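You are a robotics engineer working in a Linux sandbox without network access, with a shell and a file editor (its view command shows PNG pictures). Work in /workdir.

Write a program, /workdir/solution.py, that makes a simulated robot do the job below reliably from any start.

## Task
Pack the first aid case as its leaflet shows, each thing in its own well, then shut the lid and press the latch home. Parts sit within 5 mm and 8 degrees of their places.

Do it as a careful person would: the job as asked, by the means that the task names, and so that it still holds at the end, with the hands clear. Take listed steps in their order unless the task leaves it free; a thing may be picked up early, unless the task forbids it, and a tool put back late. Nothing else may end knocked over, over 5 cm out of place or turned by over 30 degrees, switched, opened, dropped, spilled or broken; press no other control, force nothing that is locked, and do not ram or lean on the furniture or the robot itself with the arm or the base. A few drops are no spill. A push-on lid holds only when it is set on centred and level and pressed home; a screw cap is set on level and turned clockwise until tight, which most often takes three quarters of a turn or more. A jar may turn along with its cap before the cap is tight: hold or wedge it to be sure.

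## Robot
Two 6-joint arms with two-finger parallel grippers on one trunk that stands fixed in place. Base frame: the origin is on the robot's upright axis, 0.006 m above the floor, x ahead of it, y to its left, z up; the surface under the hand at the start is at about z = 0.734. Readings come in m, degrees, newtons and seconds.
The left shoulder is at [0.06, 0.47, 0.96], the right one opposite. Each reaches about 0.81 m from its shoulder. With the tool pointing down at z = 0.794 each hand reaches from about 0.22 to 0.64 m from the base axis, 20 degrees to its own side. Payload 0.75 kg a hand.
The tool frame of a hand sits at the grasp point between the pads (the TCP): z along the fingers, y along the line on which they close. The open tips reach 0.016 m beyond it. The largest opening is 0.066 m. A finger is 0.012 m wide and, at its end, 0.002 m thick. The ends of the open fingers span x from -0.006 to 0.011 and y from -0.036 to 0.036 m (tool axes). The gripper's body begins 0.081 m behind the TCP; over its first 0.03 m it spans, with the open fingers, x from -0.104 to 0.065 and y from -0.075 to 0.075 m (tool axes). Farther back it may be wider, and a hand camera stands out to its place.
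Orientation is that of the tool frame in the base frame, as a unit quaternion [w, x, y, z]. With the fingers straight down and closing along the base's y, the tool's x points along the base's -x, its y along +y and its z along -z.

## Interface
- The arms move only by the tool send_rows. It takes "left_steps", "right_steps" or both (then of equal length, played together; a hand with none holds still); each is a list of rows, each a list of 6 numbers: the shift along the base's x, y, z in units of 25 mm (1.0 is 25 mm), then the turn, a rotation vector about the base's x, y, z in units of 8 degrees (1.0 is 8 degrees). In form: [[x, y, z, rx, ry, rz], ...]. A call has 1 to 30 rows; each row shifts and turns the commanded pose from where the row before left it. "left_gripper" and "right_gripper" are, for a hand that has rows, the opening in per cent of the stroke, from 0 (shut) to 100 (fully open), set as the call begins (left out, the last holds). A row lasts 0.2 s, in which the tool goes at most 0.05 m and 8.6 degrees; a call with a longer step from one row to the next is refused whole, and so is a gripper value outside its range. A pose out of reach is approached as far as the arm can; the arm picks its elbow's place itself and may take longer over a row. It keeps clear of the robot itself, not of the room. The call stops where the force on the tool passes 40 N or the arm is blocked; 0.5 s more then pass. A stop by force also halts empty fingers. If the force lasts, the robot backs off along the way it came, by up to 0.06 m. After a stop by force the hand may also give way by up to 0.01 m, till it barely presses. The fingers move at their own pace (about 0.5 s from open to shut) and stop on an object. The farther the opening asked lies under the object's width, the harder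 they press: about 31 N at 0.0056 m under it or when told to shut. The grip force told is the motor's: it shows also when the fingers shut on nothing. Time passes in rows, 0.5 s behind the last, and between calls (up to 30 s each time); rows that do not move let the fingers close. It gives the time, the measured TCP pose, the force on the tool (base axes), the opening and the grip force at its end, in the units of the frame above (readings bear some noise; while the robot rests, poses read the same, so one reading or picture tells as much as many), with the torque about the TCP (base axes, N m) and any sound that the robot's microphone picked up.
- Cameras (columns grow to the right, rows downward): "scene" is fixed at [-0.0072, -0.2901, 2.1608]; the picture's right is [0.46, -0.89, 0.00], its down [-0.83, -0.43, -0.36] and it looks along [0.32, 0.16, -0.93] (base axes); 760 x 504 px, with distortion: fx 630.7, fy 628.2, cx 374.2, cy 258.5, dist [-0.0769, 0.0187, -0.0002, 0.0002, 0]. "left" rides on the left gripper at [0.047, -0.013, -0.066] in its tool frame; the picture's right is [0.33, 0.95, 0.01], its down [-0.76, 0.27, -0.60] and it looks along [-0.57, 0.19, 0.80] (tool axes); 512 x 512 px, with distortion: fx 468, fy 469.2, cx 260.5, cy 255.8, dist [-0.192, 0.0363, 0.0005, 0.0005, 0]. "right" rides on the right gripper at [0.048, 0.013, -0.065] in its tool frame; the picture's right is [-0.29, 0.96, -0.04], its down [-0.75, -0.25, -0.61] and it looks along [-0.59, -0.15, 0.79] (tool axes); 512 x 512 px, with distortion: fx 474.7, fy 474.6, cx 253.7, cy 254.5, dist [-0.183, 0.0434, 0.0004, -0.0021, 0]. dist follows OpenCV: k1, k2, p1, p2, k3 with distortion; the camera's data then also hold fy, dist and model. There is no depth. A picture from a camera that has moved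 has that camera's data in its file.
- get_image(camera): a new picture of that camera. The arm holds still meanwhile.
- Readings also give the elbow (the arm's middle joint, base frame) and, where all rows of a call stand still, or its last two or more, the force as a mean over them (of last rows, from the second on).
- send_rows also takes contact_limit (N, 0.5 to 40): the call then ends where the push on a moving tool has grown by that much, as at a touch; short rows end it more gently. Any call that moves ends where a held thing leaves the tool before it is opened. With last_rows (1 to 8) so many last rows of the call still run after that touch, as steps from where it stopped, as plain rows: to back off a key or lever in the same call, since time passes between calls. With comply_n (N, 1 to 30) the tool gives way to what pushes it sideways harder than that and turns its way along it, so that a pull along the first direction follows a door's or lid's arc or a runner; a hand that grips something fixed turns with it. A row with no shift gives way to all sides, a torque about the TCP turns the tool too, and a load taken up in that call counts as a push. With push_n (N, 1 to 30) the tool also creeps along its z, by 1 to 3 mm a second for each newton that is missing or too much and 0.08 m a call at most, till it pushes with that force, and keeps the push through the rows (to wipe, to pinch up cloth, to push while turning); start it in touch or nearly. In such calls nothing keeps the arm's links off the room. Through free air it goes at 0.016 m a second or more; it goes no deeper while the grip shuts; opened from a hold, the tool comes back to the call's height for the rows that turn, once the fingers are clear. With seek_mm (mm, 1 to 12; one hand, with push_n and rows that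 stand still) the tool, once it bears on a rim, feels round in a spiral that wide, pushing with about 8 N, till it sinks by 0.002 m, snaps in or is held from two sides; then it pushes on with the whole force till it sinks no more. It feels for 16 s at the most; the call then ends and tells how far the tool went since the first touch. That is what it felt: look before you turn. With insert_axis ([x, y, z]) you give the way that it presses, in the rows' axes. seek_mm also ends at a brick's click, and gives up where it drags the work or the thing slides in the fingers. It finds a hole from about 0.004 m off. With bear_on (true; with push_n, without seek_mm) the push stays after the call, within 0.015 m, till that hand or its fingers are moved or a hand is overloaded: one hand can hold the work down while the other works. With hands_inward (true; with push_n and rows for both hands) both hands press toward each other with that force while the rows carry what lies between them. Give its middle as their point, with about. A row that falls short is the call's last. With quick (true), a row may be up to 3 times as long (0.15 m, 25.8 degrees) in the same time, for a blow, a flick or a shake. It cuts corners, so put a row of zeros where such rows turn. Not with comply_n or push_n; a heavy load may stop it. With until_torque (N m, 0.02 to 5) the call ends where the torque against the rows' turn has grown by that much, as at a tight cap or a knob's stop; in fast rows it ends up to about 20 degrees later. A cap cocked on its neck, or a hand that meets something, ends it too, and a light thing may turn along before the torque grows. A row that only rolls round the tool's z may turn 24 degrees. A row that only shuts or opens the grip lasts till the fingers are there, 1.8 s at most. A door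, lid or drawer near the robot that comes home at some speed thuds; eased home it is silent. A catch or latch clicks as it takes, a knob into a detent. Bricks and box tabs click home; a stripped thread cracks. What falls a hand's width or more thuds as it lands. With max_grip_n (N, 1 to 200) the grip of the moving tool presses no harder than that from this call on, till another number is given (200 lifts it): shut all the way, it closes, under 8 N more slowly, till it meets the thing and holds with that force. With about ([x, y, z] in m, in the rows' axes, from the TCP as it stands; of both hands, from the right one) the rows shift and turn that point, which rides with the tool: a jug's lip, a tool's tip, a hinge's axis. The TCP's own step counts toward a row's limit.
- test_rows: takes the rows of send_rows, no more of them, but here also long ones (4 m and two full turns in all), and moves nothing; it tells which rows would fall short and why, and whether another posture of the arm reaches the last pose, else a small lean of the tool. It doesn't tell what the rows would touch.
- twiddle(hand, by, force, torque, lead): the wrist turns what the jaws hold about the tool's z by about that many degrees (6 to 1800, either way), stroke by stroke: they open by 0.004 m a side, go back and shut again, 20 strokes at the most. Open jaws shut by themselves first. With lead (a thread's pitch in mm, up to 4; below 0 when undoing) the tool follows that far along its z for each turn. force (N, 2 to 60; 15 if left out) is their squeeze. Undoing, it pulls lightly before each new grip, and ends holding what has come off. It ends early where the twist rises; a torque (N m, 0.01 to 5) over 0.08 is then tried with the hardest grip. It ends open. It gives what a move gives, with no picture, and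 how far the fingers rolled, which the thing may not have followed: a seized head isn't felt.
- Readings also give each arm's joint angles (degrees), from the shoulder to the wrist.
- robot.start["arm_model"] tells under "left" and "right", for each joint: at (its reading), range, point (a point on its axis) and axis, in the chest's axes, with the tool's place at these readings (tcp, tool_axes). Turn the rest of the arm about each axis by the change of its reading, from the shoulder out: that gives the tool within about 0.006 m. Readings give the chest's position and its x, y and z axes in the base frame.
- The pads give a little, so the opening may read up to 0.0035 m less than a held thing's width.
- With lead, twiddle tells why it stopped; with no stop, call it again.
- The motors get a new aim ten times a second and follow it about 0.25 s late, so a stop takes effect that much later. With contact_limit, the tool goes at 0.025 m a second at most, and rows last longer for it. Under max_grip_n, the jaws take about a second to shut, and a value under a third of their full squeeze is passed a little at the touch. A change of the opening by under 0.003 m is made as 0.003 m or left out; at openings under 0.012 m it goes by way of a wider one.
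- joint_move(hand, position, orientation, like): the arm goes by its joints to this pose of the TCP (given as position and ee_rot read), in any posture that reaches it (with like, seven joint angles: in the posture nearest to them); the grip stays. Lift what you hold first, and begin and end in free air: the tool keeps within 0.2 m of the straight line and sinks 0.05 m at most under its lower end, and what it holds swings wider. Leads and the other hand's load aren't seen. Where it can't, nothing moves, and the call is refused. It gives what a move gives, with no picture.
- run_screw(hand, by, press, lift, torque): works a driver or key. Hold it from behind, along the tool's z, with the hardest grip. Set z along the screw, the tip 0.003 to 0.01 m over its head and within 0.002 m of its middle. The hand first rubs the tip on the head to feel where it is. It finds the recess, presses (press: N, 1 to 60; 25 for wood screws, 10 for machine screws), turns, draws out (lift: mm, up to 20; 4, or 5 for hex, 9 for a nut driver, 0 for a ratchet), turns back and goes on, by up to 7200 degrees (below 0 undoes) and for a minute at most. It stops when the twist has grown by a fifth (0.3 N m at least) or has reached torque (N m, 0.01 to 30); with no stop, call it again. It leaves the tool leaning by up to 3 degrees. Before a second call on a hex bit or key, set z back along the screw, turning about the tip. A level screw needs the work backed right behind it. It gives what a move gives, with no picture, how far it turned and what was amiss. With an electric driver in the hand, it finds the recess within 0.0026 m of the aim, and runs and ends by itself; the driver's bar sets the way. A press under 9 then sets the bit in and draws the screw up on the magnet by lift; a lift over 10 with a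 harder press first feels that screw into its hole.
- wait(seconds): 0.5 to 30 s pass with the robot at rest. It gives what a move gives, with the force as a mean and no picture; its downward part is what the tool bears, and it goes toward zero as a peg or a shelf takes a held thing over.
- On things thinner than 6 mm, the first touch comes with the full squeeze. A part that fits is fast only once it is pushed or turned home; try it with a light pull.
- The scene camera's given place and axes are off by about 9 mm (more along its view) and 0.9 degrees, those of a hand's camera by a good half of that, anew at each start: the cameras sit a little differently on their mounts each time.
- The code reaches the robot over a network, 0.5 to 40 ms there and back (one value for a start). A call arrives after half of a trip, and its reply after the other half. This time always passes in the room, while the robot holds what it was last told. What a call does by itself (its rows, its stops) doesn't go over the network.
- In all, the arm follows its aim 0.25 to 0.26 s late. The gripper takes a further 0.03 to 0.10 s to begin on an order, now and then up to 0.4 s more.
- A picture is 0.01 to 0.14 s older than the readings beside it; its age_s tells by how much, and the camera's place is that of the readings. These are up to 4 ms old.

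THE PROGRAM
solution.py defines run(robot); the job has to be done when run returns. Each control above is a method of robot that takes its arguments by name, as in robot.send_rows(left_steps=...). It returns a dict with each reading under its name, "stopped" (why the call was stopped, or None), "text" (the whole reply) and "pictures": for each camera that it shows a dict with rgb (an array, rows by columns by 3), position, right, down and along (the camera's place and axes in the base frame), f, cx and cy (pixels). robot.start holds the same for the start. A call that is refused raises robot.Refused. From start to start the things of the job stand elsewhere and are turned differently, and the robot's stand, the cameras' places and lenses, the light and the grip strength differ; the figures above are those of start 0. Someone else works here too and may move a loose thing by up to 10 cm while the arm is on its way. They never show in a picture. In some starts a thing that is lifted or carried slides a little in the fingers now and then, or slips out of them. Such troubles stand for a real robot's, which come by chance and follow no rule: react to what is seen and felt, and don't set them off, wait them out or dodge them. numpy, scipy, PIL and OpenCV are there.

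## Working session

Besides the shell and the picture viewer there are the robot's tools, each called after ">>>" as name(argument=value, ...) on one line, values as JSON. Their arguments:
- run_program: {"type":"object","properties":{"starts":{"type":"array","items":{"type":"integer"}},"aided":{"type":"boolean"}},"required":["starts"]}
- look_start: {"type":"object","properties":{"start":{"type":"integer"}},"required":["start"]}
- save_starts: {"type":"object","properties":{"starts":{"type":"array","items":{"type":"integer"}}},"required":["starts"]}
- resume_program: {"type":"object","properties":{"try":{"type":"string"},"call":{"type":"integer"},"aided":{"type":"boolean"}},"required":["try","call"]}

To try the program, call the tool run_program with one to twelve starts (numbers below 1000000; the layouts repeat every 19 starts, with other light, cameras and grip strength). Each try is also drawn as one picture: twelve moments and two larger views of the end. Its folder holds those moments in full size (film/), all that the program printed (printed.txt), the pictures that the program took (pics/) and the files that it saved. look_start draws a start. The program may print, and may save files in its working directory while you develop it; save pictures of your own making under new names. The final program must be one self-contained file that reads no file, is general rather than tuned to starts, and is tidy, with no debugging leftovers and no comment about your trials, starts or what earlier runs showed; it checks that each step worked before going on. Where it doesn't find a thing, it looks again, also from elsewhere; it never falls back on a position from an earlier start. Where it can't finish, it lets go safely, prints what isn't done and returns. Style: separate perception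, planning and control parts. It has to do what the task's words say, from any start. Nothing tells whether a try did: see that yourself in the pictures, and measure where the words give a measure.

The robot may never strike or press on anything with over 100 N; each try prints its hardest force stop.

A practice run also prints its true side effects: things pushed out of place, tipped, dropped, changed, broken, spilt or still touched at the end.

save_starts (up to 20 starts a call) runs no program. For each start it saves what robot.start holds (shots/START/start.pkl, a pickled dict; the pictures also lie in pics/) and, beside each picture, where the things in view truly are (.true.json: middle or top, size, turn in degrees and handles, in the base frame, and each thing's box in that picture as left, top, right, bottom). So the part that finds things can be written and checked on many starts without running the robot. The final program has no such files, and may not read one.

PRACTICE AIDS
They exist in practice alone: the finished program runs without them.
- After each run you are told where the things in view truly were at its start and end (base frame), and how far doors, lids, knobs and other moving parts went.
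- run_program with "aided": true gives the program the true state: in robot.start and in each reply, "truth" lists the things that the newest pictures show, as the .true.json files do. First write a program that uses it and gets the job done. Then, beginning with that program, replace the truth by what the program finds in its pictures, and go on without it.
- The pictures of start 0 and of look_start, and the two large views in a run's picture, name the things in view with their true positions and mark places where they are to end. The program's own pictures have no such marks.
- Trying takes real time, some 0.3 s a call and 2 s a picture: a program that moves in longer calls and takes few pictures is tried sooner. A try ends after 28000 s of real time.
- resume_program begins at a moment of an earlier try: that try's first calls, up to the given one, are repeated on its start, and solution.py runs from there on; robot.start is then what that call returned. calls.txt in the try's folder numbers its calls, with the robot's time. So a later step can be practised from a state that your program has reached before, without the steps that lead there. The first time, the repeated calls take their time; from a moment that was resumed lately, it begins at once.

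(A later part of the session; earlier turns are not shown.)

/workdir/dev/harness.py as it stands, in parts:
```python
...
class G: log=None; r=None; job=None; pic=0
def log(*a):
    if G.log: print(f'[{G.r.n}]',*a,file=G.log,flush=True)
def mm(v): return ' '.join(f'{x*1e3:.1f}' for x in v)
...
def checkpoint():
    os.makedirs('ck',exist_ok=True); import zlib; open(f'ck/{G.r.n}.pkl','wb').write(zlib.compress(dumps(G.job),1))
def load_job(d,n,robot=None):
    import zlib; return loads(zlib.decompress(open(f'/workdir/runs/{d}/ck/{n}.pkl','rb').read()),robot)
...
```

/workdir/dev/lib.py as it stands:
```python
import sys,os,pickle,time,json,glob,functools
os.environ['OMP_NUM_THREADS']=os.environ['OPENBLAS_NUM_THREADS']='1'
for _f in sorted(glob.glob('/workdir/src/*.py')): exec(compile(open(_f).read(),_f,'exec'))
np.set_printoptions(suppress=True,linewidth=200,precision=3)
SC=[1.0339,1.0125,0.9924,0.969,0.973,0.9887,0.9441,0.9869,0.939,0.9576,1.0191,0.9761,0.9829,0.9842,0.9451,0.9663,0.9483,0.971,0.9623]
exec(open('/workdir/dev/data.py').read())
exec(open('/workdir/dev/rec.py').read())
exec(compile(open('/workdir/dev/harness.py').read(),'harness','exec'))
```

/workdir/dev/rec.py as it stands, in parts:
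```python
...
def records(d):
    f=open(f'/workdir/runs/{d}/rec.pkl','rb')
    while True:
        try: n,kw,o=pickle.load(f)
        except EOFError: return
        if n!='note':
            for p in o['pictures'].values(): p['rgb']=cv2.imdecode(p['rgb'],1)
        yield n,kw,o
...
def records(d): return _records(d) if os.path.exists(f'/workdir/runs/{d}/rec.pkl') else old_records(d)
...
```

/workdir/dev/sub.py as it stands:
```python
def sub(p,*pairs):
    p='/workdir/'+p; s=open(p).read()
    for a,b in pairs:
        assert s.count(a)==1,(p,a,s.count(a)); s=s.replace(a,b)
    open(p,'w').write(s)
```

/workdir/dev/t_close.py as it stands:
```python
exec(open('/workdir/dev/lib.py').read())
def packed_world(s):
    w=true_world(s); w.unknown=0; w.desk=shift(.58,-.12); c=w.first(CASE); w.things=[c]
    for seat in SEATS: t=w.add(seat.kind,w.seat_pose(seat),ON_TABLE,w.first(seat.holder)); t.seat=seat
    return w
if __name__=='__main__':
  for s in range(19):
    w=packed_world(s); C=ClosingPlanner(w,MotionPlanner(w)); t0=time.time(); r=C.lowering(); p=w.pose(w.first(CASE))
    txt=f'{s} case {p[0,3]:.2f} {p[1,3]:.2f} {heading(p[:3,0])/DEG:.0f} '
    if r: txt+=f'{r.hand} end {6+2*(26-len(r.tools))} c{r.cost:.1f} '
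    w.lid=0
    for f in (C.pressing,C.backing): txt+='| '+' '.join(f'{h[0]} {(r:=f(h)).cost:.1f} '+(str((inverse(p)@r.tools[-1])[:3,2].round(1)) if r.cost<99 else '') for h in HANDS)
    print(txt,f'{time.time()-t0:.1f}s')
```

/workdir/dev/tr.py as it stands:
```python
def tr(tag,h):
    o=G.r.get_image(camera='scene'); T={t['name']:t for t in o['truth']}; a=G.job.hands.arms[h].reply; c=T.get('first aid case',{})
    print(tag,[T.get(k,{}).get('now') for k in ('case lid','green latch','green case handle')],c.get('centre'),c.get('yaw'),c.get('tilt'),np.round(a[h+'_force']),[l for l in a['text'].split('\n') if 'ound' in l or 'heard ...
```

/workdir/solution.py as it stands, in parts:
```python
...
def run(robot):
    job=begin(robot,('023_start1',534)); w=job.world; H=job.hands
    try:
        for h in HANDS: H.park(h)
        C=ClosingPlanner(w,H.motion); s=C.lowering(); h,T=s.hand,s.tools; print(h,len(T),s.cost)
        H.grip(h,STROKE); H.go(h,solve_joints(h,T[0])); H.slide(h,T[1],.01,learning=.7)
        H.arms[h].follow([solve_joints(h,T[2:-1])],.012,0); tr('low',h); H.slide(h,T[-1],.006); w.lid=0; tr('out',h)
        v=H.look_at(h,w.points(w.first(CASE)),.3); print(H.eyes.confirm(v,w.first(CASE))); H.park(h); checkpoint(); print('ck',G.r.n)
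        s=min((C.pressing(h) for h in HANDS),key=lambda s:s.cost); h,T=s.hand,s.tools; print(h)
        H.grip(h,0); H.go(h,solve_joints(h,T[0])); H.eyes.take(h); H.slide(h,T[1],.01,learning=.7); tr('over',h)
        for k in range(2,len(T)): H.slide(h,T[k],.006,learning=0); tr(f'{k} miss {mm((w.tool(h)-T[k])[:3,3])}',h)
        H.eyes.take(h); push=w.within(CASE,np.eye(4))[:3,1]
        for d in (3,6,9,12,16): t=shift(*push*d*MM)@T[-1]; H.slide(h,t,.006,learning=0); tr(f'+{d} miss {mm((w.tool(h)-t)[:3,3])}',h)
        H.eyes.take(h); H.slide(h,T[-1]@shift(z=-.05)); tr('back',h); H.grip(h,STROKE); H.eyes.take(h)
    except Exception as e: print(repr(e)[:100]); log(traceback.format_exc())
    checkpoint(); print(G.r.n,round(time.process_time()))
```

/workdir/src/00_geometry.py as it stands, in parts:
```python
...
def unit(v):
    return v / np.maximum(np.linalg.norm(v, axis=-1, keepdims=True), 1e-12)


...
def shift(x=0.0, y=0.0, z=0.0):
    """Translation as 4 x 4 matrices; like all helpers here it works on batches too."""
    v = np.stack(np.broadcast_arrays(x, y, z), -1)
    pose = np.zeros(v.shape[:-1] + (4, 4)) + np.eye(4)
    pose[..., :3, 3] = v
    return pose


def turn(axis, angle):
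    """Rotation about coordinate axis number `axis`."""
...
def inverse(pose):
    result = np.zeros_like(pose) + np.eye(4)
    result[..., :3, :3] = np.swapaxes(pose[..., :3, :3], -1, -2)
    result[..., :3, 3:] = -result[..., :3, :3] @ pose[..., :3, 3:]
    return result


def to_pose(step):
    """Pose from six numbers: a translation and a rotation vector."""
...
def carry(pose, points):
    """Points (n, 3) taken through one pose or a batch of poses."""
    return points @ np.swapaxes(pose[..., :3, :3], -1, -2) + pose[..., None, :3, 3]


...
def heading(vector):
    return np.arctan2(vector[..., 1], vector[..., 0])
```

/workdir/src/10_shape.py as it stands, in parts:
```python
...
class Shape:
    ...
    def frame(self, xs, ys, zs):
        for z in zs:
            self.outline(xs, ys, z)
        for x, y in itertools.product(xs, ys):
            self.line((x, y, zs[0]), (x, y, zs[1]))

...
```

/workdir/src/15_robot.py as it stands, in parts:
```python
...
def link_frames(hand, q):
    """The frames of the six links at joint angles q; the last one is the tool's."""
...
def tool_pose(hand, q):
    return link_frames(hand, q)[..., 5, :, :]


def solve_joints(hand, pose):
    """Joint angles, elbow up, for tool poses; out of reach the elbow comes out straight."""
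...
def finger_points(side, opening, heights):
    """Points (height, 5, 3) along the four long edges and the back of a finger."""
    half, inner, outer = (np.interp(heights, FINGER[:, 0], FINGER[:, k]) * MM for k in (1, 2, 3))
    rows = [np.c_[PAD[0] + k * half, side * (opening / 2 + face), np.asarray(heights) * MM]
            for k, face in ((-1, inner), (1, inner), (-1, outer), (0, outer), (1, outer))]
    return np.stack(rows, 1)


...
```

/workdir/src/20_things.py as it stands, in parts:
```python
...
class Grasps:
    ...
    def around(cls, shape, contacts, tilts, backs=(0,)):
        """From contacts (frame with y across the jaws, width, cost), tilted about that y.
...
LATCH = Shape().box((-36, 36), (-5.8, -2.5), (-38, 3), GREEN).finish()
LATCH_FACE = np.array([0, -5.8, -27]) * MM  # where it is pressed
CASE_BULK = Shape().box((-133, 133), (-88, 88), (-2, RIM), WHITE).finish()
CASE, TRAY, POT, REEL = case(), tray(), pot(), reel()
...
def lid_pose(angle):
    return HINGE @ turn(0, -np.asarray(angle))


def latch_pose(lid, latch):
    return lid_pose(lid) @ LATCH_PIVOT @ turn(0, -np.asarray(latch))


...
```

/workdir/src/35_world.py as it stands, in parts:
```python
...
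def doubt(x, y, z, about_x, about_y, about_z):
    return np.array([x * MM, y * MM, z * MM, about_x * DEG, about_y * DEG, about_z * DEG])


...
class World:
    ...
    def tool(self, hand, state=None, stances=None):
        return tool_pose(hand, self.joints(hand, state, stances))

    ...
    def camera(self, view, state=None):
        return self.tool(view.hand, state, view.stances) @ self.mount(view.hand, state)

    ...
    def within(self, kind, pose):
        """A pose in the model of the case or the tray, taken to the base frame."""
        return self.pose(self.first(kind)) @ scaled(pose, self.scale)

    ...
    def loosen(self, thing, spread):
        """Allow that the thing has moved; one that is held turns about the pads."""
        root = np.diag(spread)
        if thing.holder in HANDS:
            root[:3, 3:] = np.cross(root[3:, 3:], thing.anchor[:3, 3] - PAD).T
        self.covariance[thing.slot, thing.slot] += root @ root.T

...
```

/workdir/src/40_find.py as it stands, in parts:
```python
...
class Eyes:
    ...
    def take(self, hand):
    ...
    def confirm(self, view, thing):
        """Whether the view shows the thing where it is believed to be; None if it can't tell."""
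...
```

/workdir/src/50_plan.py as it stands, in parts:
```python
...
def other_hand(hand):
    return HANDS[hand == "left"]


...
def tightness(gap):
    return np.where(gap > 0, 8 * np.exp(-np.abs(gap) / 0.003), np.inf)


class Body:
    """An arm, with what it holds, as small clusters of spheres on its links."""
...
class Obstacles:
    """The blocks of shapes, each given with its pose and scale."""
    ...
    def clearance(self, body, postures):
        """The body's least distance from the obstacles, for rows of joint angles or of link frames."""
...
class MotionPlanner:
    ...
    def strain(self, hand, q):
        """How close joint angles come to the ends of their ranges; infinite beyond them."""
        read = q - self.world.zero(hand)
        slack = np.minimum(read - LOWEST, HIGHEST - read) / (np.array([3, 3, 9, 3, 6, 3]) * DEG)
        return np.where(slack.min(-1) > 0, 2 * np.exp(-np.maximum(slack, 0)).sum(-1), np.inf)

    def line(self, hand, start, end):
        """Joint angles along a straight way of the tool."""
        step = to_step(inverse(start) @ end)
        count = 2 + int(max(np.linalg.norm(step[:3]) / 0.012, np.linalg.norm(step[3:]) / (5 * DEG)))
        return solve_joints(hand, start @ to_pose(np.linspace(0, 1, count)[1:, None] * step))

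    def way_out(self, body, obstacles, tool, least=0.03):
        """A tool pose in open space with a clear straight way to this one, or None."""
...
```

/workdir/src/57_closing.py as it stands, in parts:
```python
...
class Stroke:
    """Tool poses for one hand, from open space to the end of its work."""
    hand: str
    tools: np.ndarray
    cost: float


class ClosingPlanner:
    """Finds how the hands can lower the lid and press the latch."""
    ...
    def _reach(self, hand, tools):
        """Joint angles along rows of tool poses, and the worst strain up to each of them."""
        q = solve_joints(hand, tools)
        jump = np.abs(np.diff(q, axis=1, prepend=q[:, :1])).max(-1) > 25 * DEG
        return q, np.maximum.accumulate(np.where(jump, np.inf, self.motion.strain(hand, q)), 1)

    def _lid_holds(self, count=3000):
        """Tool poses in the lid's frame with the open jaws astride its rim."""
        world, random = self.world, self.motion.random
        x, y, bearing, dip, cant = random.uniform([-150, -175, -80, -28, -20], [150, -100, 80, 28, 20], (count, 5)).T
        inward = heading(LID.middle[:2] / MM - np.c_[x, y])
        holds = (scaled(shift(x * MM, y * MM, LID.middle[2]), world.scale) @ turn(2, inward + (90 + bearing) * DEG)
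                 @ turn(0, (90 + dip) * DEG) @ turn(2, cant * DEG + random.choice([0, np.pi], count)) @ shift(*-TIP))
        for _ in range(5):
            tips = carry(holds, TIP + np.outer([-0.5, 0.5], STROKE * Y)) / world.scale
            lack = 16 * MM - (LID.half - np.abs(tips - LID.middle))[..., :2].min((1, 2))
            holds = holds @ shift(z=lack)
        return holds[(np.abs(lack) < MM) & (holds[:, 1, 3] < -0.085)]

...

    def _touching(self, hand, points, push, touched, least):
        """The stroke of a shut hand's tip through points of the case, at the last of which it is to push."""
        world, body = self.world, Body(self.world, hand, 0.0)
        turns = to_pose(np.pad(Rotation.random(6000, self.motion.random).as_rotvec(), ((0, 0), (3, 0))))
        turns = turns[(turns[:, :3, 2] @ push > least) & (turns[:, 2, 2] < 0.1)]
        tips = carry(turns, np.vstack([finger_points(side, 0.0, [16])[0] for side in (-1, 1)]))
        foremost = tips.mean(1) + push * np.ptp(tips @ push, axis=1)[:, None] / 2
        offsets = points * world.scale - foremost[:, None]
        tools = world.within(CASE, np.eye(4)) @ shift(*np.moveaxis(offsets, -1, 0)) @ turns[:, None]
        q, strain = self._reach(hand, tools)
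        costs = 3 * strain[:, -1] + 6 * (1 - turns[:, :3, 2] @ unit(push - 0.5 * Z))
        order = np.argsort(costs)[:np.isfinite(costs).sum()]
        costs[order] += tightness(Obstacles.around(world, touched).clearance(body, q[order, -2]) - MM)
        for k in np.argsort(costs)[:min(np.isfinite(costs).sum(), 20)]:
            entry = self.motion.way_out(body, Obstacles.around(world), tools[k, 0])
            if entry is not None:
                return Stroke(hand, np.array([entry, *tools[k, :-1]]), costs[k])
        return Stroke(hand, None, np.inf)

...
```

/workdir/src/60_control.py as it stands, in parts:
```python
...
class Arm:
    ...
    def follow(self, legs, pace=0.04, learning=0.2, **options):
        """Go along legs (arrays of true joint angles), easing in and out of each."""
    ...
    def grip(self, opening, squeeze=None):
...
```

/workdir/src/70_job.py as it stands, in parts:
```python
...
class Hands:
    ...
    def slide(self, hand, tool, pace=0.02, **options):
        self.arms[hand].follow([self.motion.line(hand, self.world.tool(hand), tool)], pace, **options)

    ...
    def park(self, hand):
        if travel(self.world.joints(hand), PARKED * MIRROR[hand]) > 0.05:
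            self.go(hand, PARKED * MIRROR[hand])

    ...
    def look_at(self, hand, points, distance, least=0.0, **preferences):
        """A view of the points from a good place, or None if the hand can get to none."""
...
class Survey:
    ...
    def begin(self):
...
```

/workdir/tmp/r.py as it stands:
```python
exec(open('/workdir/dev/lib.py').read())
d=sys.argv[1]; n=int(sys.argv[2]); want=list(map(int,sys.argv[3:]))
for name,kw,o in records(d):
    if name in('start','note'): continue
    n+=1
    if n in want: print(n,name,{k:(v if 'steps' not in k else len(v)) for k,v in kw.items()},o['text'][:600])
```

```bash
cd /workdir && grep -E "move|grip" runs/026_start1/log.txt | head -8 | cut -c1-170; python3 tmp/r.py 026_start1 534 565 | head -8 | cut -c1-600; cat > tmp/a.py <<'E'
exec(open('/workdir/dev/lib.py').read())
job=load_job('023_start1',534); w=job.world
R=[o for n,kw,o in records('026_start1') if n=='note' and kw=='follow']
for o in R[:7]:
    T=tool_pose(o['h'],o['got']); g=inverse(w.within(CASE,lid_pose(7*DEG)))@T
    print(o['who'],g[:3,2].round(2),g[:3,1].round(2),[mm(p/w.scale) for p in carry(g,TIP+np.outer([-.5,.5],STROKE*Y))])
E
python3 tmp/a.py; python3 - <<'E'
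import cv2,glob,numpy as np
f=sorted(glob.glob('/workdir/runs/026_start1/pics/*scene.png'))[:3]
ims=[cv2.resize(cv2.imread(x)[200:420,220:460],(520,480),interpolation=cv2.INTER_CUBIC) for x in f]
cv2.imwrite('/workdir/tmp/show.png',np.hstack(ims[:3]))
E
```

```text
[536]  grip r 66.0 -> 66.0 0.1 
[537]  move r run by 254.5 215.3 -173.4 miss -1.0 -0.4 -0.8 | 0.1 -0.0 0.1 F [-7. -1.  3.] w 0.066  
[538]  move r run by -29.0 0.4 -51.2 miss -0.8 -0.4 0.6 | 0.1 -0.1 0.1 F [2. 0. 3.] w 0.066  
[540]  move r <module> by -196.2 43.9 -81.3 miss -0.1 -0.3 -0.4 | -0.1 0.1 -0.1 F [ 3. -1.  4.] w 0.066  
[542]  move r run by -0.7 -49.1 8.1 miss -1.2 0.0 -2.3 | 0.1 0.2 0.2 F [  6.   3. -11.] w 0.066  
[547]  grip r 0.0 -> 0.0 0.0 
[549]  move r run by -7.2 391.6 -296.3 miss 0.6 1.8 0.9 | -0.1 0.1 0.2 F [ -1. -14.   2.] w 0.0  
[551]  move r run by -11.2 8.8 -26.9 miss 4.9 5.4 24.3 | 1.8 -2.3 0.8 F [ -2. -10.  17.] w 0.0  
565 send_rows {'right_steps': 14} clock: 1216.1
left_position: [0.2955, 0.4105, 1.1895]
left_ee_rot: [0.05, 0.099, 0.994, -0.015]
left_force: [-1.1, -0.3, 0.5]
left_ft_torque: [0.07, 0.02, 0.06]
left_width: 0.066
left_gripper_force: 0.2
left_joint angles: [13.4, -20.6, 0.0, 85.7, 0.9, 109.0, 2.4]
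park [-0.04  0.2  -0.98] [-0.9  -0.44 -0.05] ['412.4 -133.3 320.2', '353.7 -162.1 316.6']
run [-0.97 -0.15  0.2 ] [-0.2   0.94 -0.27] ['111.3 38.2 202.8', '97.9 99.8 184.7']
run [-0.97 -0.15  0.2 ] [-0.2   0.94 -0.27] ['117.6 15.8 149.3', '104.2 77.3 131.3']
<module> [-0.97 -0.18 -0.18] [-0.2   0.14  0.97] ['117.3 -149.7 -4.7', '104.0 -140.3 58.7']
run [-0.97 -0.18 -0.17] [-0.2   0.14  0.97] ['165.3 -141.8 2.1', '152.0 -132.4 65.5']
look_at [-0.75 -0.06 -0.66] [-0.25  0.95  0.19] ['47.6 -101.4 168.6', '31.5 -39.1 180.8']
park [-0.04  0.2  -0.98] [-0.89 -0.44 -0.05] ['413.9 -133.2 321.4', '355.2 -162.3 318.2']
```

View /workdir/tmp/show.png

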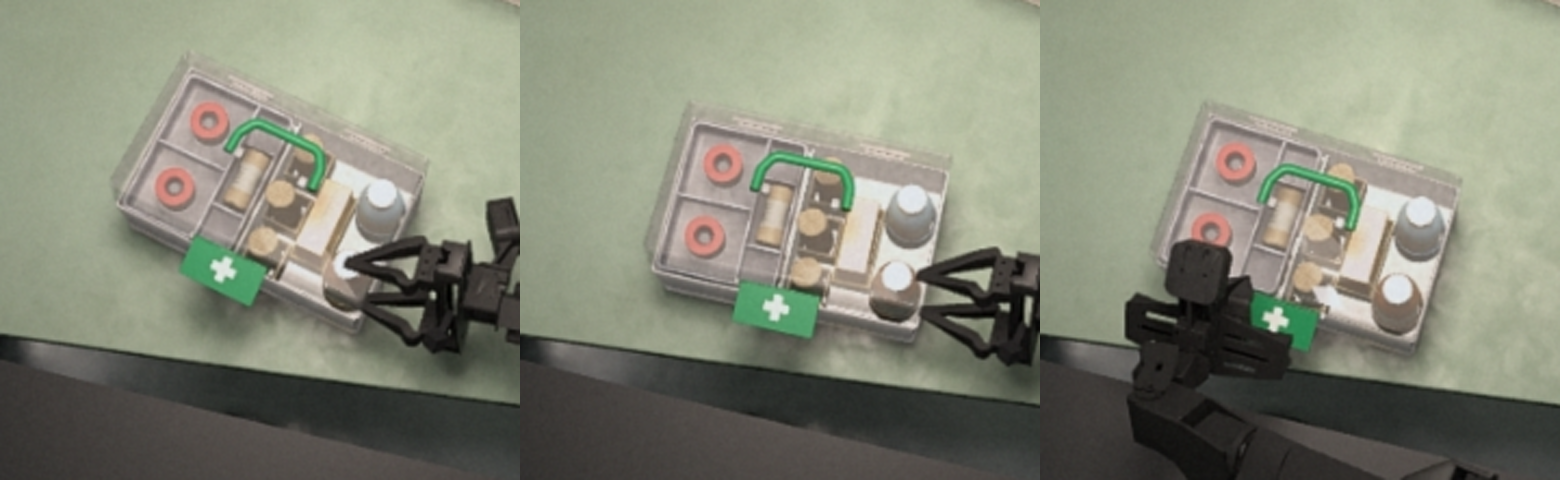

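```bash
cd /workdir
python3 - <<'E'
import re
s=open('src/57_closing.py').read()
a=s.index('    def _lid_holds'); b=s.index('    def _touching')
s=s[:a]+'''    def _lid_holds(self, count=1000):
        """Tool poses in the lid's frame with the open jaws astride a wall near a front corner.

        The rim would catch on a fingertip, so each comes with the shift that takes the
        fingers out sideways, past that corner.
        """
        holds, exits = [], []
        for side, along in itertools.product((-1, 1), (0, 1)):
            corner = (LID.middle + LID.half * [side, -1, 0]) * self.world.scale
            inward, onward = ((Y, side * X), (-side * X, -Y))[along]
            back, slant, dip, cant = self.motion.random.uniform([0.012, -0.1, 0.16, -0.4], [0.06, 1.2, 0.6, 0.4], (count, 4)).T
            way = unit(inward + np.outer(slant, onward) - np.outer(dip, Z))
            turns = turn(2, heading(way)) @ turn(1, np.arccos(way[:, 2])) @ turn(2, cant + np.resize([-90, 90], count) * DEG)
            overlap = 15 * MM + np.abs(turns[:, :3, 1] @ inward) * STROKE / 2
            holds.append(shift(*(corner + np.outer(overlap, inward) - np.outer(back, onward)).T) @ turns @ shift(*-TIP))
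            exits.append(shift(*np.outer(back + slant * overlap + 0.035, onward).T))
        return np.concatenate(holds), np.concatenate(exits)

    def lowering(self):
        """The stroke that takes the lid along its arc and slips out as low as it can."""
        world, best = self.world, Stroke()
        angles = np.r_[np.arange(world.lid, 25 * DEG, -6 * DEG), np.arange(22, 5, -2) * DEG]
        lids, (holds, exits) = world.within(CASE, lid_pose(angles)), self._lid_holds()
        covers = Obstacles([(*cover, world.scale) for cover in world.covers()])
        rest = Obstacles.around(world, [LID, LATCH])
        gap = covers.clearance(Body(world, "left", STROKE, limbs=False), lids[0] @ holds[:, None])
        costs = tightness(gap - 2 * MM) + 30 * (0.15 + holds[:, 1, 3])
        tools, exits, costs = lids @ holds[costs < 6, None], (exits @ holds)[costs < 6], costs[costs < 6]
        fall = np.r_[np.inf, np.where(angles < 55 * DEG, 0.3 * angles / DEG, np.inf)]
        for hand in HANDS:
            body, (q, strain) = Body(world, hand, STROKE), self._reach(hand, tools)
            counts = (strain < 1.5).sum(1)
            efforts = costs + 3 * strain[np.arange(len(q)), counts - 1]
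            for k in np.argsort(efforts + fall[counts])[:300]:
                if efforts[k] + fall[counts[k]] >= best.cost:
                    break
                swung = (lids[0] @ inverse(lids))[:, None] @ link_frames(hand, q[k])
                clear = (rest.clearance(body, q[k]) > np.minimum(0.02 * angles, 0.01)) & (covers.clearance(body, swung) > 2 * MM)
                for count in range(min(clear.cumprod().sum(), counts[k]), 0, -1):
                    if efforts[k] + fall[count] >= best.cost:
                        break
                    out = self.motion.line(hand, tools[k, count - 1], lids[count - 1] @ exits[k])
                    if rest.clearance(body, out).min() > 3 * MM and self.motion.strain(hand, out).max() < 2:
                        entry = self.motion.way_out(body, Obstacles.around(world), tools[k, 0], 0.04)
                        if entry is not None:
                            best = Stroke(hand, np.array([entry, *tools[k, :count], tool_pose(hand, out[-1])]), efforts[k] + fall[count])
                        break
        return best

'''+s[b:]
s=s.replace('''    hand: str
    tools: np.ndarray
    cost: float''','''    hand: str = None
    tools: np.ndarray = None
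    cost: float = np.inf''').replace("Stroke(hand, None, np.inf)","Stroke()")
open('src/57_closing.py','w').write(s)
E
sed -i 's/    if r: txt/    if r.hand: txt/; s/for f in (C.pressing,C.backing):/for f in (C.pressing,C.backing)[:2*(len(sys.argv)>1)]:/' dev/t_close.py; python3 dev/t_close.py
```

```text
0 case 0.42 -0.03 177  0.2s
1 case 0.46 -0.06 -80 left end 8 c4.2  0.1s
2 case 0.40 -0.27 -95 right end 8 c5.9  0.1s
3 case 0.49 -0.02 161 right end 24 c12.0  0.4s
4 case 0.54 0.03 31 right end 8 c3.8  0.4s
5 case 0.52 -0.05 -49 left end 8 c5.3  0.1s
6 case 0.47 -0.24 -88  0.1s
7 case 0.50 0.06 165 left end 8 c4.8  0.2s
8 case 0.52 0.00 -30  0.1s
9 case 0.38 -0.04 -84 left end 8 c3.7  0.1s
10 case 0.57 -0.01 -4 left end 8 c4.0  0.1s
11 case 0.47 0.07 -96 right end 8 c9.4  0.1s
12 case 0.47 -0.17 -89  0.1s
13 case 0.52 0.03 -178 right end 8 c4.8  0.2s
14 case 0.55 -0.04 172 right end 8 c5.4  0.2s
15 case 0.56 -0.02 -80  0.1s
16 case 0.52 -0.04 4 left end 20 c8.4  0.4s
17 case 0.59 -0.11 79 right end 8 c3.9  0.6s
18 case 0.47 -0.05 -89  0.1s
```

```bash
cd /workdir && python3 - <<'E'
s=open('src/57_closing.py').read()
a=s.index('    def _lid_holds'); b=s.index('    def _touching')
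s=s[:a]+'''    def _lid_holds(self, parts, corner, inward, onward, count=2500):
        """Rows of tool poses in the lid's frame, with the open jaws astride a wall near a corner.

        The hand turns a little along each row. The rim would catch on a fingertip, so each row
        comes with the shift that takes the fingers out sideways, past that corner.
        """
        first, last = (self.motion.random.uniform([-0.9 * free - 0.1, 0.16 - 0.7 * free, -0.35], [1.2, 0.55, 0.35], (count, 1, 3))
                       for free in (1, 0))
        slant, dip, cant = np.moveaxis(first + parts[:, None] * (last - first), -1, 0)
        back, flip = np.linspace(0.014, 0.06, count)[:, None], np.resize([-90, 90], (count, 1)) * DEG
        way = unit(inward + slant[..., None] * onward - dip[..., None] * Z)
        holds = turn(2, heading(way)) @ turn(1, np.arccos(way[..., 2])) @ turn(2, cant + flip) @ shift(*-TIP)
        overlap, back = (least + np.abs(holds[..., :3, 1] @ axis) * STROKE / 2 for least, axis in ((0.015, inward), (back, onward)))
        holds[..., :3, 3] += corner + overlap[..., None] * inward - back[..., None] * onward - 0.0075 * dip[..., None] * Z
        return holds, (back + slant * overlap + 0.035)[..., None] * onward, dip > 0.15

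    def lowering(self):
        """The stroke that takes the lid along its arc and slips out as low as it can."""
        world, best = self.world, Stroke()
        angles = np.r_[np.arange(world.lid, 25 * DEG, -7 * DEG), np.arange(22, 7, -2) * DEG]
        lids, parts = world.within(CASE, lid_pose(angles)), np.minimum((world.lid - angles) / (0.8 * world.lid), 1)
        covers = Obstacles([(*cover, world.scale) for cover in world.covers()])
        rest = Obstacles.around(world, [LID, LATCH])
        fall = np.r_[np.inf, np.where(angles < 55 * DEG, 0.3 * angles / DEG, np.inf)]
        for side, along, hand in itertools.product((-1, 1), (1, 0), HANDS):
            corner = (LID.middle + LID.half * [side, -1, 0]) * world.scale
            holds, exits, may_leave = self._lid_holds(parts, corner, *((Y, side * X), (-side * X, -Y))[along])
            body, (q, strain) = Body(world, hand, STROKE), self._reach(hand, lids @ holds)
            counts = (strain < 1.5).sum(1)
            efforts = (3 * strain[np.arange(len(q)), counts - 1] + 30 * (0.15 + holds[:, -1, 1, 3])
                       + 15 * (1 - np.abs(holds[..., 2, 1]).min(1)))
            for k in np.argsort(efforts + fall[counts])[:150]:
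                if efforts[k] + fall[counts[k]] >= best.cost:
                    break
                swung = (lids[0] @ inverse(lids))[:, None] @ link_frames(hand, q[k])
                clear = (rest.clearance(body, q[k]) > np.minimum(0.02 * angles, 0.01)) & (covers.clearance(body, swung) > 3 * MM)
                for count in range(min(clear.cumprod().sum(), counts[k]), 0, -1):
                    if efforts[k] + fall[count] >= best.cost or not may_leave[k, count - 1]:
                        break
                    tools = [*(lids @ holds[k])[:count], lids[count - 1] @ shift(*exits[k, count - 1]) @ holds[k, count - 1]]
                    out = self.motion.line(hand, *tools[-2:])
                    if rest.clearance(body, out).min() > 3 * MM and self.motion.strain(hand, out).max() < 2:
                        entry = self.motion.way_out(body, Obstacles.around(world), tools[0], 0.04)
                        best = best if entry is None else Stroke(hand, np.array([entry, *tools]), efforts[k] + fall[count])
                        break
        return best

'''+s[b:]
open('src/57_closing.py','w').write(s)
E
sed -i 's/6+2\*(26-len/8+2*(23-len/' dev/t_close.py; python3 dev/t_close.py
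```

```text
0 case 0.42 -0.03 177 right end 32 c17.9  0.9s
1 case 0.46 -0.06 -80 left end 8 c3.2  0.4s
2 case 0.40 -0.27 -95 right end 8 c2.9  0.6s
3 case 0.49 -0.02 161 left end 10 c4.7  0.7s
4 case 0.54 0.03 31 right end 8 c3.9  0.8s
5 case 0.52 -0.05 -49 left end 10 c4.6  0.5s
6 case 0.47 -0.24 -88 right end 8 c4.2  0.7s
7 case 0.50 0.06 165 left end 8 c3.0  0.5s
8 case 0.52 0.00 -30 left end 10 c4.6  0.4s
9 case 0.38 -0.04 -84 left end 8 c3.3  0.5s
10 case 0.57 -0.01 -4 left end 8 c3.2  0.5s
11 case 0.47 0.07 -96 left end 8 c4.2  0.5s
12 case 0.47 -0.17 -89 right end 8 c3.9  0.5s
13 case 0.52 0.03 -178 right end 8 c3.5  0.5s
14 case 0.55 -0.04 172 right end 10 c4.0  0.5s
15 case 0.56 -0.02 -80 left end 8 c4.7  0.4s
16 case 0.52 -0.04 4 right end 10 c4.1  0.7s
17 case 0.59 -0.11 79 right end 8 c3.9  0.5s
18 case 0.47 -0.05 -89 left end 8 c4.2  0.5s
```

```bash
cd /workdir && python3 - <<'E'
exec(open('dev/sub.py').read())
sub('solution.py',("print(H.eyes.confirm(v,w.first(CASE)));","w.loosen(w.first(CASE),doubt(8,8,0,0,0,4)); assert H.eyes.confirm(v,w.first(CASE));"))
E
```

```text
(no output)
```

>>> resume_program(try="023_start1", call=534, aided=true)

```text
start 1: the program ran to its end; ended at 1234 s after 50 calls; force stops 0; side effects: none; picture: runs/027_start1/film.png
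truly, at the start (base frame, m): first aid case middle [0.46, -0.057, 0.784], turned -80.0 degrees; white dressing carton middle [0.505, -0.453, 0.754], turned 130.0 degrees; purple lozenge carton middle [0.364, 0.341, 0.761], turned -84.0 degrees; yellow plaster carton middle [0.547, 0.125, 0.775], turned 77.0 degrees; small saline bottle middle [0.421, 0.17, 0.795], turned 67.0 degrees; small antiseptic bottle middle [0.28, 0.094, 0.795], turned 39.0 degrees; red balm pot middle [0.525, -0.284, 0.758], turned 18.0 degrees; long crepe bandage middle [0.46, 0.305, 0.75]; long crepe bandage middle [0.26, 0.269, 0.75]; long crepe bandage middle [0.589, 0.304, 0.75]; lift out tray middle [0.401, -0.305, 0.75], turned -85.0 degrees; short crepe bandage middle [0.357, 0.263, 0.748]; plaster tape reel middle [0.565, -0.363, 0.749], turned -148.0 degrees; plaster tape reel middle [0.634, -0.154, 0.749], turned -99.0 degrees; case lid middle [0.601, -0.032, 0.907], turned to 110.0 degrees (shut 0.0, open 110.0); green latch middle [0.615, -0.029, 1.007], turned to 70.0 degrees (shut 0.0, open 80.0)
truly, at the end (base frame, m): first aid case middle [0.409, -0.041, 0.784], turned -104.0 degrees; white dressing carton middle [0.428, 0.049, 0.759], turned -104.0 degrees; yellow plaster carton middle [0.392, -0.097, 0.78], turned 77.0 degrees; small saline bottle middle [0.418, -0.15, 0.8], turned 106.0 degrees; small antiseptic bottle middle [0.342, -0.132, 0.8], turned 51.0 degrees; red balm pot middle [0.381, 0.004, 0.764], turned -30.0 degrees; long crepe bandage middle [0.455, -0.069, 0.79]; long crepe bandage middle [0.403, -0.053, 0.79]; long crepe bandage middle [0.353, -0.044, 0.79]; lift out tray middle [0.422, 0.027, 0.815], turned -104.0 degrees; short crepe bandage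 middle [0.414, -0.013, 0.818]; plaster tape reel middle [0.463, 0.037, 0.818], turned 157.0 degrees; plaster tape reel middle [0.389, 0.055, 0.818], turned -75.0 degrees; green latch middle [0.32, -0.018, 0.832], turned to 6.5 degrees (shut 0.0, open 80.0); case lid middle [0.407, -0.04, 0.865], turned to -0.0 degrees (shut 0.0, open 110.0); green case handle middle [0.431, -0.047, 0.881], turned to -0.0 degrees (shut 0.0, open 90.0)
truly, parts that move: case lid turns from 0 (shut) to 110 (open) degrees: 110 at the start, -0 to 110 on the way, -0 at the end; green latch turns from 0 (shut) to 80 (open) degrees: 70 at the start, 4.5 to 70 on the way, 6.5 at the end; green case handle turns from 0 (shut) to 90 (open) degrees: 0.1 at the start, 0 to 0.1 on the way, -0 at the end
right 23 2.6938580735311772
low [4.8, 70.0, -0.0] [0.404, -0.041, 0.784] -102.0 0 [-0. -5.  4.] []
out [-0.0, 69.8, -0.0] [0.404, -0.041, 0.784] -102.0 0 [ 1.  9. -8.] ['heard: thud']
ck 549
left
over [-0.0, 69.8, -0.0] [0.404, -0.041, 0.784] -102.0 0 [-1. -3.  4.] []
2 miss -1.2 0.3 -1.1 [-0.0, 69.8, -0.0] [0.404, -0.041, 0.784] -102.0 0 [ 1. -4.  5.] []
3 miss -0.4 0.3 -0.3 [-0.0, 67.0, -0.0] [0.404, -0.041, 0.784] -102.0 0 [-4.  9.  4.] []
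4 miss -0.5 0.2 -0.8 [-0.0, 56.1, -0.0] [0.404, -0.041, 0.784] -102.0 0 [-3. 12.  3.] []
5 miss -1.0 0.4 -1.1 [-0.0, 46.4, -0.0] [0.404, -0.041, 0.784] -102.0 0 [-3. 12.  4.] []
6 miss -0.5 0.4 -1.0 [-0.0, 32.7, -0.0] [0.404, -0.041, 0.784] -102.0 0 [-4. 13.  3.] []
7 miss -0.7 0.9 -0.5 [-0.0, 20.2, -0.0] [0.404, -0.041, 0.784] -102.0 0 [-4. 13.  4.] []
8 miss -1.5 0.1 -0.7 [-0.0, 7.0, -0.0] [0.404, -0.041, 0.784] -102.0 0 [-3. 13.  3.] []
+3 miss -4.2 -0.5 -0.8 [-0.0, 6.1, None] [0.404, -0.041, 0.784] -102.0 0 [-7. 13.  4.] []
+6 miss -7.2 -1.7 -2.3 [-0.0, 5.7, None] [0.404, -0.041, 0.784] -102.0 0 [-7. 14.  3.] []
+9 miss -10.0 -1.8 -1.8 [-0.0, 5.2, None] [0.404, -0.041, 0.784] -102.0 0 [-10.  14.   3.] []
+12 miss -12.6 -1.9 -3.5 [-0.0, 4.7, None] [0.404, -0.041, 0.784] -102.0 0 [-11.  15.   4.] []
+16 miss -12.4 -4.1 -3.4 [-0.0, 4.5, None] [0.409, -0.041, 0.784] -104.0 0 [-12.  12.   4.] []
back [-0.0, 6.5, None] [0.409, -0.041, 0.784] -104.0 0 [  3. -15.  -6.] []
584 3
```

```bash
cd /workdir
python3 - <<'E'
s=open('src/57_closing.py').read()
a=s.index('    def _touching')
s=s[:a]+'''    def _touching(self, hand, points, push, touched=(), extra=()):
        """The stroke of a shut hand's tip through points of the case, at the last of which it is to push."""
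        world, body = self.world, Body(self.world, hand, 0.0)
        turns = to_pose(np.pad(Rotation.random(5000, self.motion.random).as_rotvec(), ((0, 0), (3, 0))))
        turns = turns[(turns[:, :3, 2] @ push > 0.4) & (turns[:, 2, 2] < 0)]
        tips = carry(turns, np.vstack([finger_points(side, 0.0, [16])[0] for side in (-1, 1)]))
        weights = np.exp(tips @ push / MM)[..., None]
        offsets = np.vstack([points, points[-1] + DEEPEST * push]) * world.scale - (weights * tips).sum(1)[:, None] / weights.sum(1)[:, None]
        tools = world.within(CASE, np.eye(4)) @ shift(*np.moveaxis(offsets, -1, 0)) @ turns[:, None]
        q, strain = self._reach(hand, tools)
        costs = 3 * strain[:, -1] + 6 * (1 - turns[:, :3, 2] @ unit(push - 0.5 * Z))
        order = np.argsort(costs)[:np.isfinite(costs).sum()]
        clear = solve_joints(hand, shift(*world.within(CASE, np.eye(4))[:3, :3] @ push * -0.008 * (not touched)) @ tools[order, -2])
        costs[order] += tightness(Obstacles.around(world, touched, extra=extra).clearance(body, clear) - MM)
        for k in np.argsort(costs)[:min(np.isfinite(costs).sum(), 20)]:
            entry = self.motion.way_out(body, Obstacles.around(world), tools[k, 0])
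            if entry is not None:
                return Stroke(hand, np.array([entry, *tools[k, :-1]]), costs[k])
        return Stroke()

    def latching(self):
        """The strokes that hold the shut case down and that fold its latch."""
        world, best = self.world, (Stroke(), Stroke())
        arc = carry(latch_pose(0.0, np.linspace(world.latch + 20 * DEG, 4 * DEG, 8)), LATCH_FACE[None])[:, 0]
        for hand in HANDS:
            folding = self._touching(hand, arc, Y, [LATCH])
            if not folding.hand:
                continue
            frames = link_frames(hand, solve_joints(hand, folding.tools[[0, 1, -1]]))
            arm = [(shape, frame[link], 1.1) for link, shape in {**LIMBS, 5: HAND}.items() for frame in frames]
            for x in (0, -40, 40, -80, 80):
                points = carry(lid_pose(0.0), np.array([(x, -115, 41 + gap) for gap in (15, 0)]) * MM)
                holding = self._touching(other_hand(hand), points, -Z, extra=arm)
                holding.cost += (x / 40) ** 2
                best = min(best, (holding, folding), key=lambda pair: pair[0].cost + pair[1].cost)
        return best


'''
s='DEEPEST = 0.04  # how far beyond a surface an arm is aimed, at most, to press on it\n\n\n'+s
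open('src/57_closing.py','w').write(s)
exec(open('dev/sub.py').read())
sub('src/20_things.py',("-5.8, -27]","-5.8, -31]"))
t=open('dev/t_close.py').read(); a=t.index('    for f in'); b=t.index('    print(txt')
open('dev/t_close.py','w').write(t[:a]+"    txt+=' | '.join(f'{r.hand} {r.cost:.1f} {(inverse(p)@r.tools[-1])[:3,2].round(1)} {mm((inverse(p)@r.tools[-1])[:1,3])}' for r in C.latching() if r.hand)\n"+t[b:])
E
python3 dev/t_close.py
cat > solution.py <<'E'
exec(open('/workdir/dev/lib.py').read()); exec(open('/workdir/dev/tr.py').read())
def run(robot):
    job=begin(robot,('027_start1',549)); w=job.world; H=job.hands
    try:
        C=ClosingPlanner(w,H.motion); a,s=C.latching()
        h,T=a.hand,a.tools; H.grip(h,0); H.go(h,solve_joints(h,T[0])); H.slide(h,T[1],.01,learning=.7)
        for d in (0,15,30): t=shift(z=-d*MM)@T[-1]; H.slide(h,t,.006,learning=0); tr(f'hold {d} miss {mm((w.tool(h)-t)[:3,3])}',h)
        h,T=s.hand,s.tools; H.grip(h,0); H.go(h,solve_joints(h,T[0])); H.eyes.take(h); H.slide(h,T[1],.01,learning=.7)
        H.arms[h].follow([solve_joints(h,T[2:])],.006,0); tr('folded',h)
        H.eyes.take(h); push=w.within(CASE,np.eye(4))[:3,1]
        for d in range(6,55,6):
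            t=shift(*push*d*MM)@T[-1]; H.slide(h,t,.006,learning=0); tr(f'+{d} miss {mm((w.tool(h)-t)[:3,3])}',h)
            if 'click' in H.arms[h].reply['text']: break
        H.eyes.take(h); H.slide(h,T[-1],.01,learning=0); H.slide(h,T[-1]@shift(z=-.05),learning=0); tr('back',h); H.grip(h,STROKE); H.eyes.take(h); H.park(h)
        h,T=a.hand,a.tools; H.slide(h,T[1],.01,learning=0); H.slide(h,T[0]); tr('up',h); w.latch=0; V=[]
        for _ in range(3): v=H.look_at(h,carry(w.covers()[1][1],LATCH.skin),.16,slant=(10,70),unlike=V); V.append(w.camera(v)[:3,3])
    except Exception as e: print(repr(e)[:100]); log(traceback.format_exc())
    checkpoint(); print(G.r.n,round(time.process_time()))
E
```

```text
0 case 0.42 -0.03 177 right end 32 c17.9 right 1.3 [-0.3 -0.2 -1. ] 4.9 | left 0.2 [ 0.   0.9 -0.4] 2.5 1.2s
1 case 0.46 -0.06 -80 left end 8 c3.2 right 1.1 [-0.2  0.  -1. ] 2.6 | left 0.6 [ 0.3  0.8 -0.5] -4.5 1.1s
2 case 0.40 -0.27 -95 right end 8 c2.9 left 8.1 [ 0.7  0.2 -0.6] -89.8 | right 1.2 [ 0.3  0.6 -0.8] -4.7 0.8s
3 case 0.49 -0.02 161 left end 10 c4.7 right 1.9 [-0.2 -0.4 -0.9] 2.3 | left 0.5 [-0.2  0.8 -0.5] 4.3 1.0s
4 case 0.54 0.03 31 right end 8 c3.9 left 2.9 [ 0.1 -0.5 -0.8] -0.2 | right 1.6 [ 0.5  0.7 -0.5] -7.8 1.0s
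5 case 0.52 -0.05 -49 left end 10 c4.6 left 2.8 [ 0.7 -0.1 -0.7] -8.7 | right 0.5 [ 0.2  0.9 -0.4] -2.4 1.2s
6 case 0.47 -0.24 -88 right end 8 c4.2 left 9.8 [ 0.8  0.1 -0.6] -87.6 | right 0.6 [ 0.2  0.8 -0.5] -3.0 0.8s
7 case 0.50 0.06 165 left end 8 c3.0 right 4.9 [-0.3 -0.6 -0.8] 42.1 | left 0.3 [-0.1  0.9 -0.5] 4.6 0.7s
8 case 0.52 0.00 -30 left end 10 c4.6 left 2.2 [ 0.5 -0.2 -0.8] -6.8 | right 0.4 [-0.   0.9 -0.3] 4.0 0.7s
9 case 0.38 -0.04 -84 left end 8 c3.3 left 2.7 [ 0.5 -0.2 -0.9] -44.2 | right 1.0 [ 0.2  0.6 -0.8] -3.4 1.5s
10 case 0.57 -0.01 -4 left end 8 c3.2 left 3.7 [ 0.4 -0.4 -0.8] -46.6 | right 0.3 [ 0.1  0.9 -0.4] 0.0 0.6s
11 case 0.47 0.07 -96 left end 8 c4.2 left 1.0 [ 0.1  0.1 -1. ] -2.4 | right 0.6 [-0.3  0.8 -0.5] 3.7 1.1s
12 case 0.47 -0.17 -89 right end 8 c3.9 right 0.8 [ 0. -0. -1.] -0.8 | left 2.7 [ 0.6  0.7 -0.5] -10.7 1.2s
13 case 0.52 0.03 -178 right end 8 c3.5 right 3.1 [-0.5 -0.4 -0.8] 6.2 | left 0.2 [ 0.   0.9 -0.4] 2.5 0.6s
14 case 0.55 -0.04 172 right end 10 c4.0 right 2.4 [-0.4 -0.4 -0.8] 5.3 | left 0.7 [-0.3  0.9 -0.4] 3.3 0.7s
15 case 0.56 -0.02 -80 left end 8 c4.7 right 1.9 [-0.4  0.3 -0.8] 5.3 | left 0.7 [ 0.2  0.8 -0.5] -7.1 1.0s
16 case 0.52 -0.04 4 right end 10 c4.1 left 3.6 [ 0.3 -0.5 -0.8] -42.9 | right 0.3 [ 0.1  0.9 -0.4] 0.0 0.9s
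17 case 0.59 -0.11 79 right end 8 c3.9  0.4s
18 case 0.47 -0.05 -89 left end 8 c4.2 right 1.3 [-0.2 -0.1 -1. ] 2.8 | left 0.4 [ 0.2  0.9 -0.5] -2.0 1.1s
```

>>> resume_program(try="027_start1", call=549, aided=true)

```text
start 1: the program ran to its end; ended at 1215 s after 8 calls; force stops 1, the hardest at 46 N; side effects: fa lid is still touched; picture: runs/028_start1/film.png
truly, at the start (base frame, m): first aid case middle [0.46, -0.057, 0.784], turned -80.0 degrees; white dressing carton middle [0.505, -0.453, 0.754], turned 130.0 degrees; purple lozenge carton middle [0.364, 0.341, 0.761], turned -84.0 degrees; yellow plaster carton middle [0.547, 0.125, 0.775], turned 77.0 degrees; small saline bottle middle [0.421, 0.17, 0.795], turned 67.0 degrees; small antiseptic bottle middle [0.28, 0.094, 0.795], turned 39.0 degrees; red balm pot middle [0.525, -0.284, 0.758], turned 18.0 degrees; long crepe bandage middle [0.46, 0.305, 0.75]; long crepe bandage middle [0.26, 0.269, 0.75]; long crepe bandage middle [0.589, 0.304, 0.75]; lift out tray middle [0.401, -0.305, 0.75], turned -85.0 degrees; short crepe bandage middle [0.357, 0.263, 0.748]; plaster tape reel middle [0.565, -0.363, 0.749], turned -148.0 degrees; plaster tape reel middle [0.634, -0.154, 0.749], turned -99.0 degrees; case lid middle [0.601, -0.032, 0.907], turned to 110.0 degrees (shut 0.0, open 110.0); green latch middle [0.615, -0.029, 1.007], turned to 70.0 degrees (shut 0.0, open 80.0)
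truly, at the end (base frame, m): first aid case middle [0.404, -0.041, 0.784], turned -102.0 degrees; white dressing carton middle [0.423, 0.049, 0.759], turned -103.0 degrees; yellow plaster carton middle [0.39, -0.098, 0.78], turned 78.0 degrees; small saline bottle middle [0.416, -0.15, 0.8], turned 109.0 degrees; small antiseptic bottle middle [0.34, -0.134, 0.8], turned 53.0 degrees; long crepe bandage middle [0.45, -0.069, 0.79]; long crepe bandage middle [0.398, -0.054, 0.79]; long crepe bandage middle [0.348, -0.046, 0.79]; lift out tray middle [0.416, 0.028, 0.815], turned -102.0 degrees; short crepe bandage middle [0.409, -0.013, 0.818]; plaster tape reel middle [0.458, 0.039, 0.818], turned 158.0 degrees; plaster tape reel middle [0.383, 0.055, 0.818], turned -74.0 degrees; case lid middle [0.402, -0.04, 0.865], turned to -0.0 degrees (shut 0.0, open 110.0); green case handle middle [0.426, -0.047, 0.881], turned to -0.0 degrees (shut 0.0, open 90.0); green latch middle [0.305, -0.019, 0.844], turned to 69.7 degrees (shut 0.0, open 80.0)
truly, parts that move: case lid turns from 0 (shut) to 110 (open) degrees: 110 at the start, -0 to 110 on the way, -0 at the end; green latch turns from 0 (shut) to 80 (open) degrees: 70 at the start, 69.7 to 70 on the way, 69.7 at the end; green case handle turns from 0 (shut) to 90 (open) degrees: 0.1 at the start, 0 to 0.1 on the way, -0 at the end
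hold 0 miss -0.9 0.8 0.3 [-0.0, 69.8, -0.0] [0.404, -0.041, 0.784] -102.0 0 [1. 2. 4.] []
hold 15 miss -0.5 0.8 13.3 [-0.0, 69.7, -0.0] [0.404, -0.041, 0.784] -102.0 0 [ 2. -3. 22.] []
Setback('stopped in row 8 (right hand): the force on the tool passed its limit at 46 N (the readings
557 2
```

```bash
cd /workdir && python3 - <<'E'
exec(open('dev/sub.py').read())
sub('solution.py',("for d in (0,15,30)","for d in (0,6,12,18)"))
E
```

```text
(no output)
```

>>> resume_program(try="027_start1", call=549, aided=true)

```text
start 1: the program ran to its end; ended at 1268 s after 42 calls; force stops 0; side effects: none; picture: runs/029_start1/film.png
truly, at the start (base frame, m): first aid case middle [0.46, -0.057, 0.784], turned -80.0 degrees; white dressing carton middle [0.505, -0.453, 0.754], turned 130.0 degrees; purple lozenge carton middle [0.364, 0.341, 0.761], turned -84.0 degrees; yellow plaster carton middle [0.547, 0.125, 0.775], turned 77.0 degrees; small saline bottle middle [0.421, 0.17, 0.795], turned 67.0 degrees; small antiseptic bottle middle [0.28, 0.094, 0.795], turned 39.0 degrees; red balm pot middle [0.525, -0.284, 0.758], turned 18.0 degrees; long crepe bandage middle [0.46, 0.305, 0.75]; long crepe bandage middle [0.26, 0.269, 0.75]; long crepe bandage middle [0.589, 0.304, 0.75]; lift out tray middle [0.401, -0.305, 0.75], turned -85.0 degrees; short crepe bandage middle [0.357, 0.263, 0.748]; plaster tape reel middle [0.565, -0.363, 0.749], turned -148.0 degrees; plaster tape reel middle [0.634, -0.154, 0.749], turned -99.0 degrees; case lid middle [0.601, -0.032, 0.907], turned to 110.0 degrees (shut 0.0, open 110.0); green latch middle [0.615, -0.029, 1.007], turned to 70.0 degrees (shut 0.0, open 80.0)
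truly, at the end (base frame, m): first aid case middle [0.405, -0.04, 0.784], turned -103.0 degrees; white dressing carton middle [0.423, 0.049, 0.759], turned -103.0 degrees; yellow plaster carton middle [0.39, -0.097, 0.78], turned 78.0 degrees; small saline bottle middle [0.417, -0.15, 0.8], turned 109.0 degrees; small antiseptic bottle middle [0.341, -0.133, 0.8], turned 53.0 degrees; red balm pot middle [0.375, 0.003, 0.764], turned -29.0 degrees; long crepe bandage middle [0.451, -0.068, 0.79]; long crepe bandage middle [0.399, -0.053, 0.79]; long crepe bandage middle [0.348, -0.046, 0.79]; lift out tray middle [0.417, 0.029, 0.815], turned -102.0 degrees; short crepe bandage middle [0.409, -0.012, 0.818]; plaster tape reel middle [0.458, 0.039, 0.818], turned 158.0 degrees; plaster tape reel middle [0.384, 0.056, 0.818], turned -74.0 degrees; green latch middle [0.316, -0.021, 0.831], turned to -0.0 degrees (shut 0.0, open 80.0); case lid middle [0.402, -0.04, 0.865], turned to -0.0 degrees (shut 0.0, open 110.0); green case handle middle [0.426, -0.047, 0.881], turned to -0.0 degrees (shut 0.0, open 90.0)
truly, parts that move: case lid turns from 0 (shut) to 110 (open) degrees: 110 at the start, -0 to 110 on the way, -0 at the end; green latch turns from 0 (shut) to 80 (open) degrees: 70 at the start, -0 to 70 on the way, -0 at the end; green case handle turns from 0 (shut) to 90 (open) degrees: -0 at the start, -0 to -0 on the way, -0 at the end
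hold 0 miss 0.4 0.1 -0.9 [-0.0, 69.8, -0.0] [0.404, -0.041, 0.784] -102.0 0 [-2. -1.  3.] []
hold 6 miss 0.6 0.3 4.8 [-0.0, 69.7, -0.0] [0.404, -0.041, 0.784] -102.0 0 [ 1. -1. 11.] []
hold 12 miss 0.9 0.2 10.6 [-0.0, 69.7, -0.0] [0.404, -0.041, 0.784] -102.0 0 [ 4. -2. 22.] []
hold 18 miss 1.0 0.2 16.7 [-0.0, 69.7, -0.0] [0.404, -0.041, 0.784] -102.0 0 [-2. -6. 23.] []
folded [-0.0, 7.6, -0.0] [0.405, -0.041, 0.784] -102.0 0 [-5. 12.  3.] []
+6 miss -5.7 -1.8 -1.1 [-0.0, 5.6, -0.0] [0.405, -0.041, 0.784] -102.0 0 [-8. 14.  4.] []
+12 miss -11.3 -3.3 -1.9 [-0.0, 4.8, -0.0] [0.405, -0.041, 0.784] -102.0 0 [-10.  13.   3.] []
+18 miss -14.5 -3.8 -3.8 [-0.0, -0.0, -0.0] [0.405, -0.041, 0.784] -102.0 0 [-14.  17.   3.] ['heard: click']
back [-0.0, -0.0, None] [0.405, -0.041, 0.784] -102.0 0 [  6. -15.  -4.] []
up [-0.0, -0.0, -0.0] [0.405, -0.04, 0.784] -103.0 0 [ 1.  1. -7.] []
591 4
```

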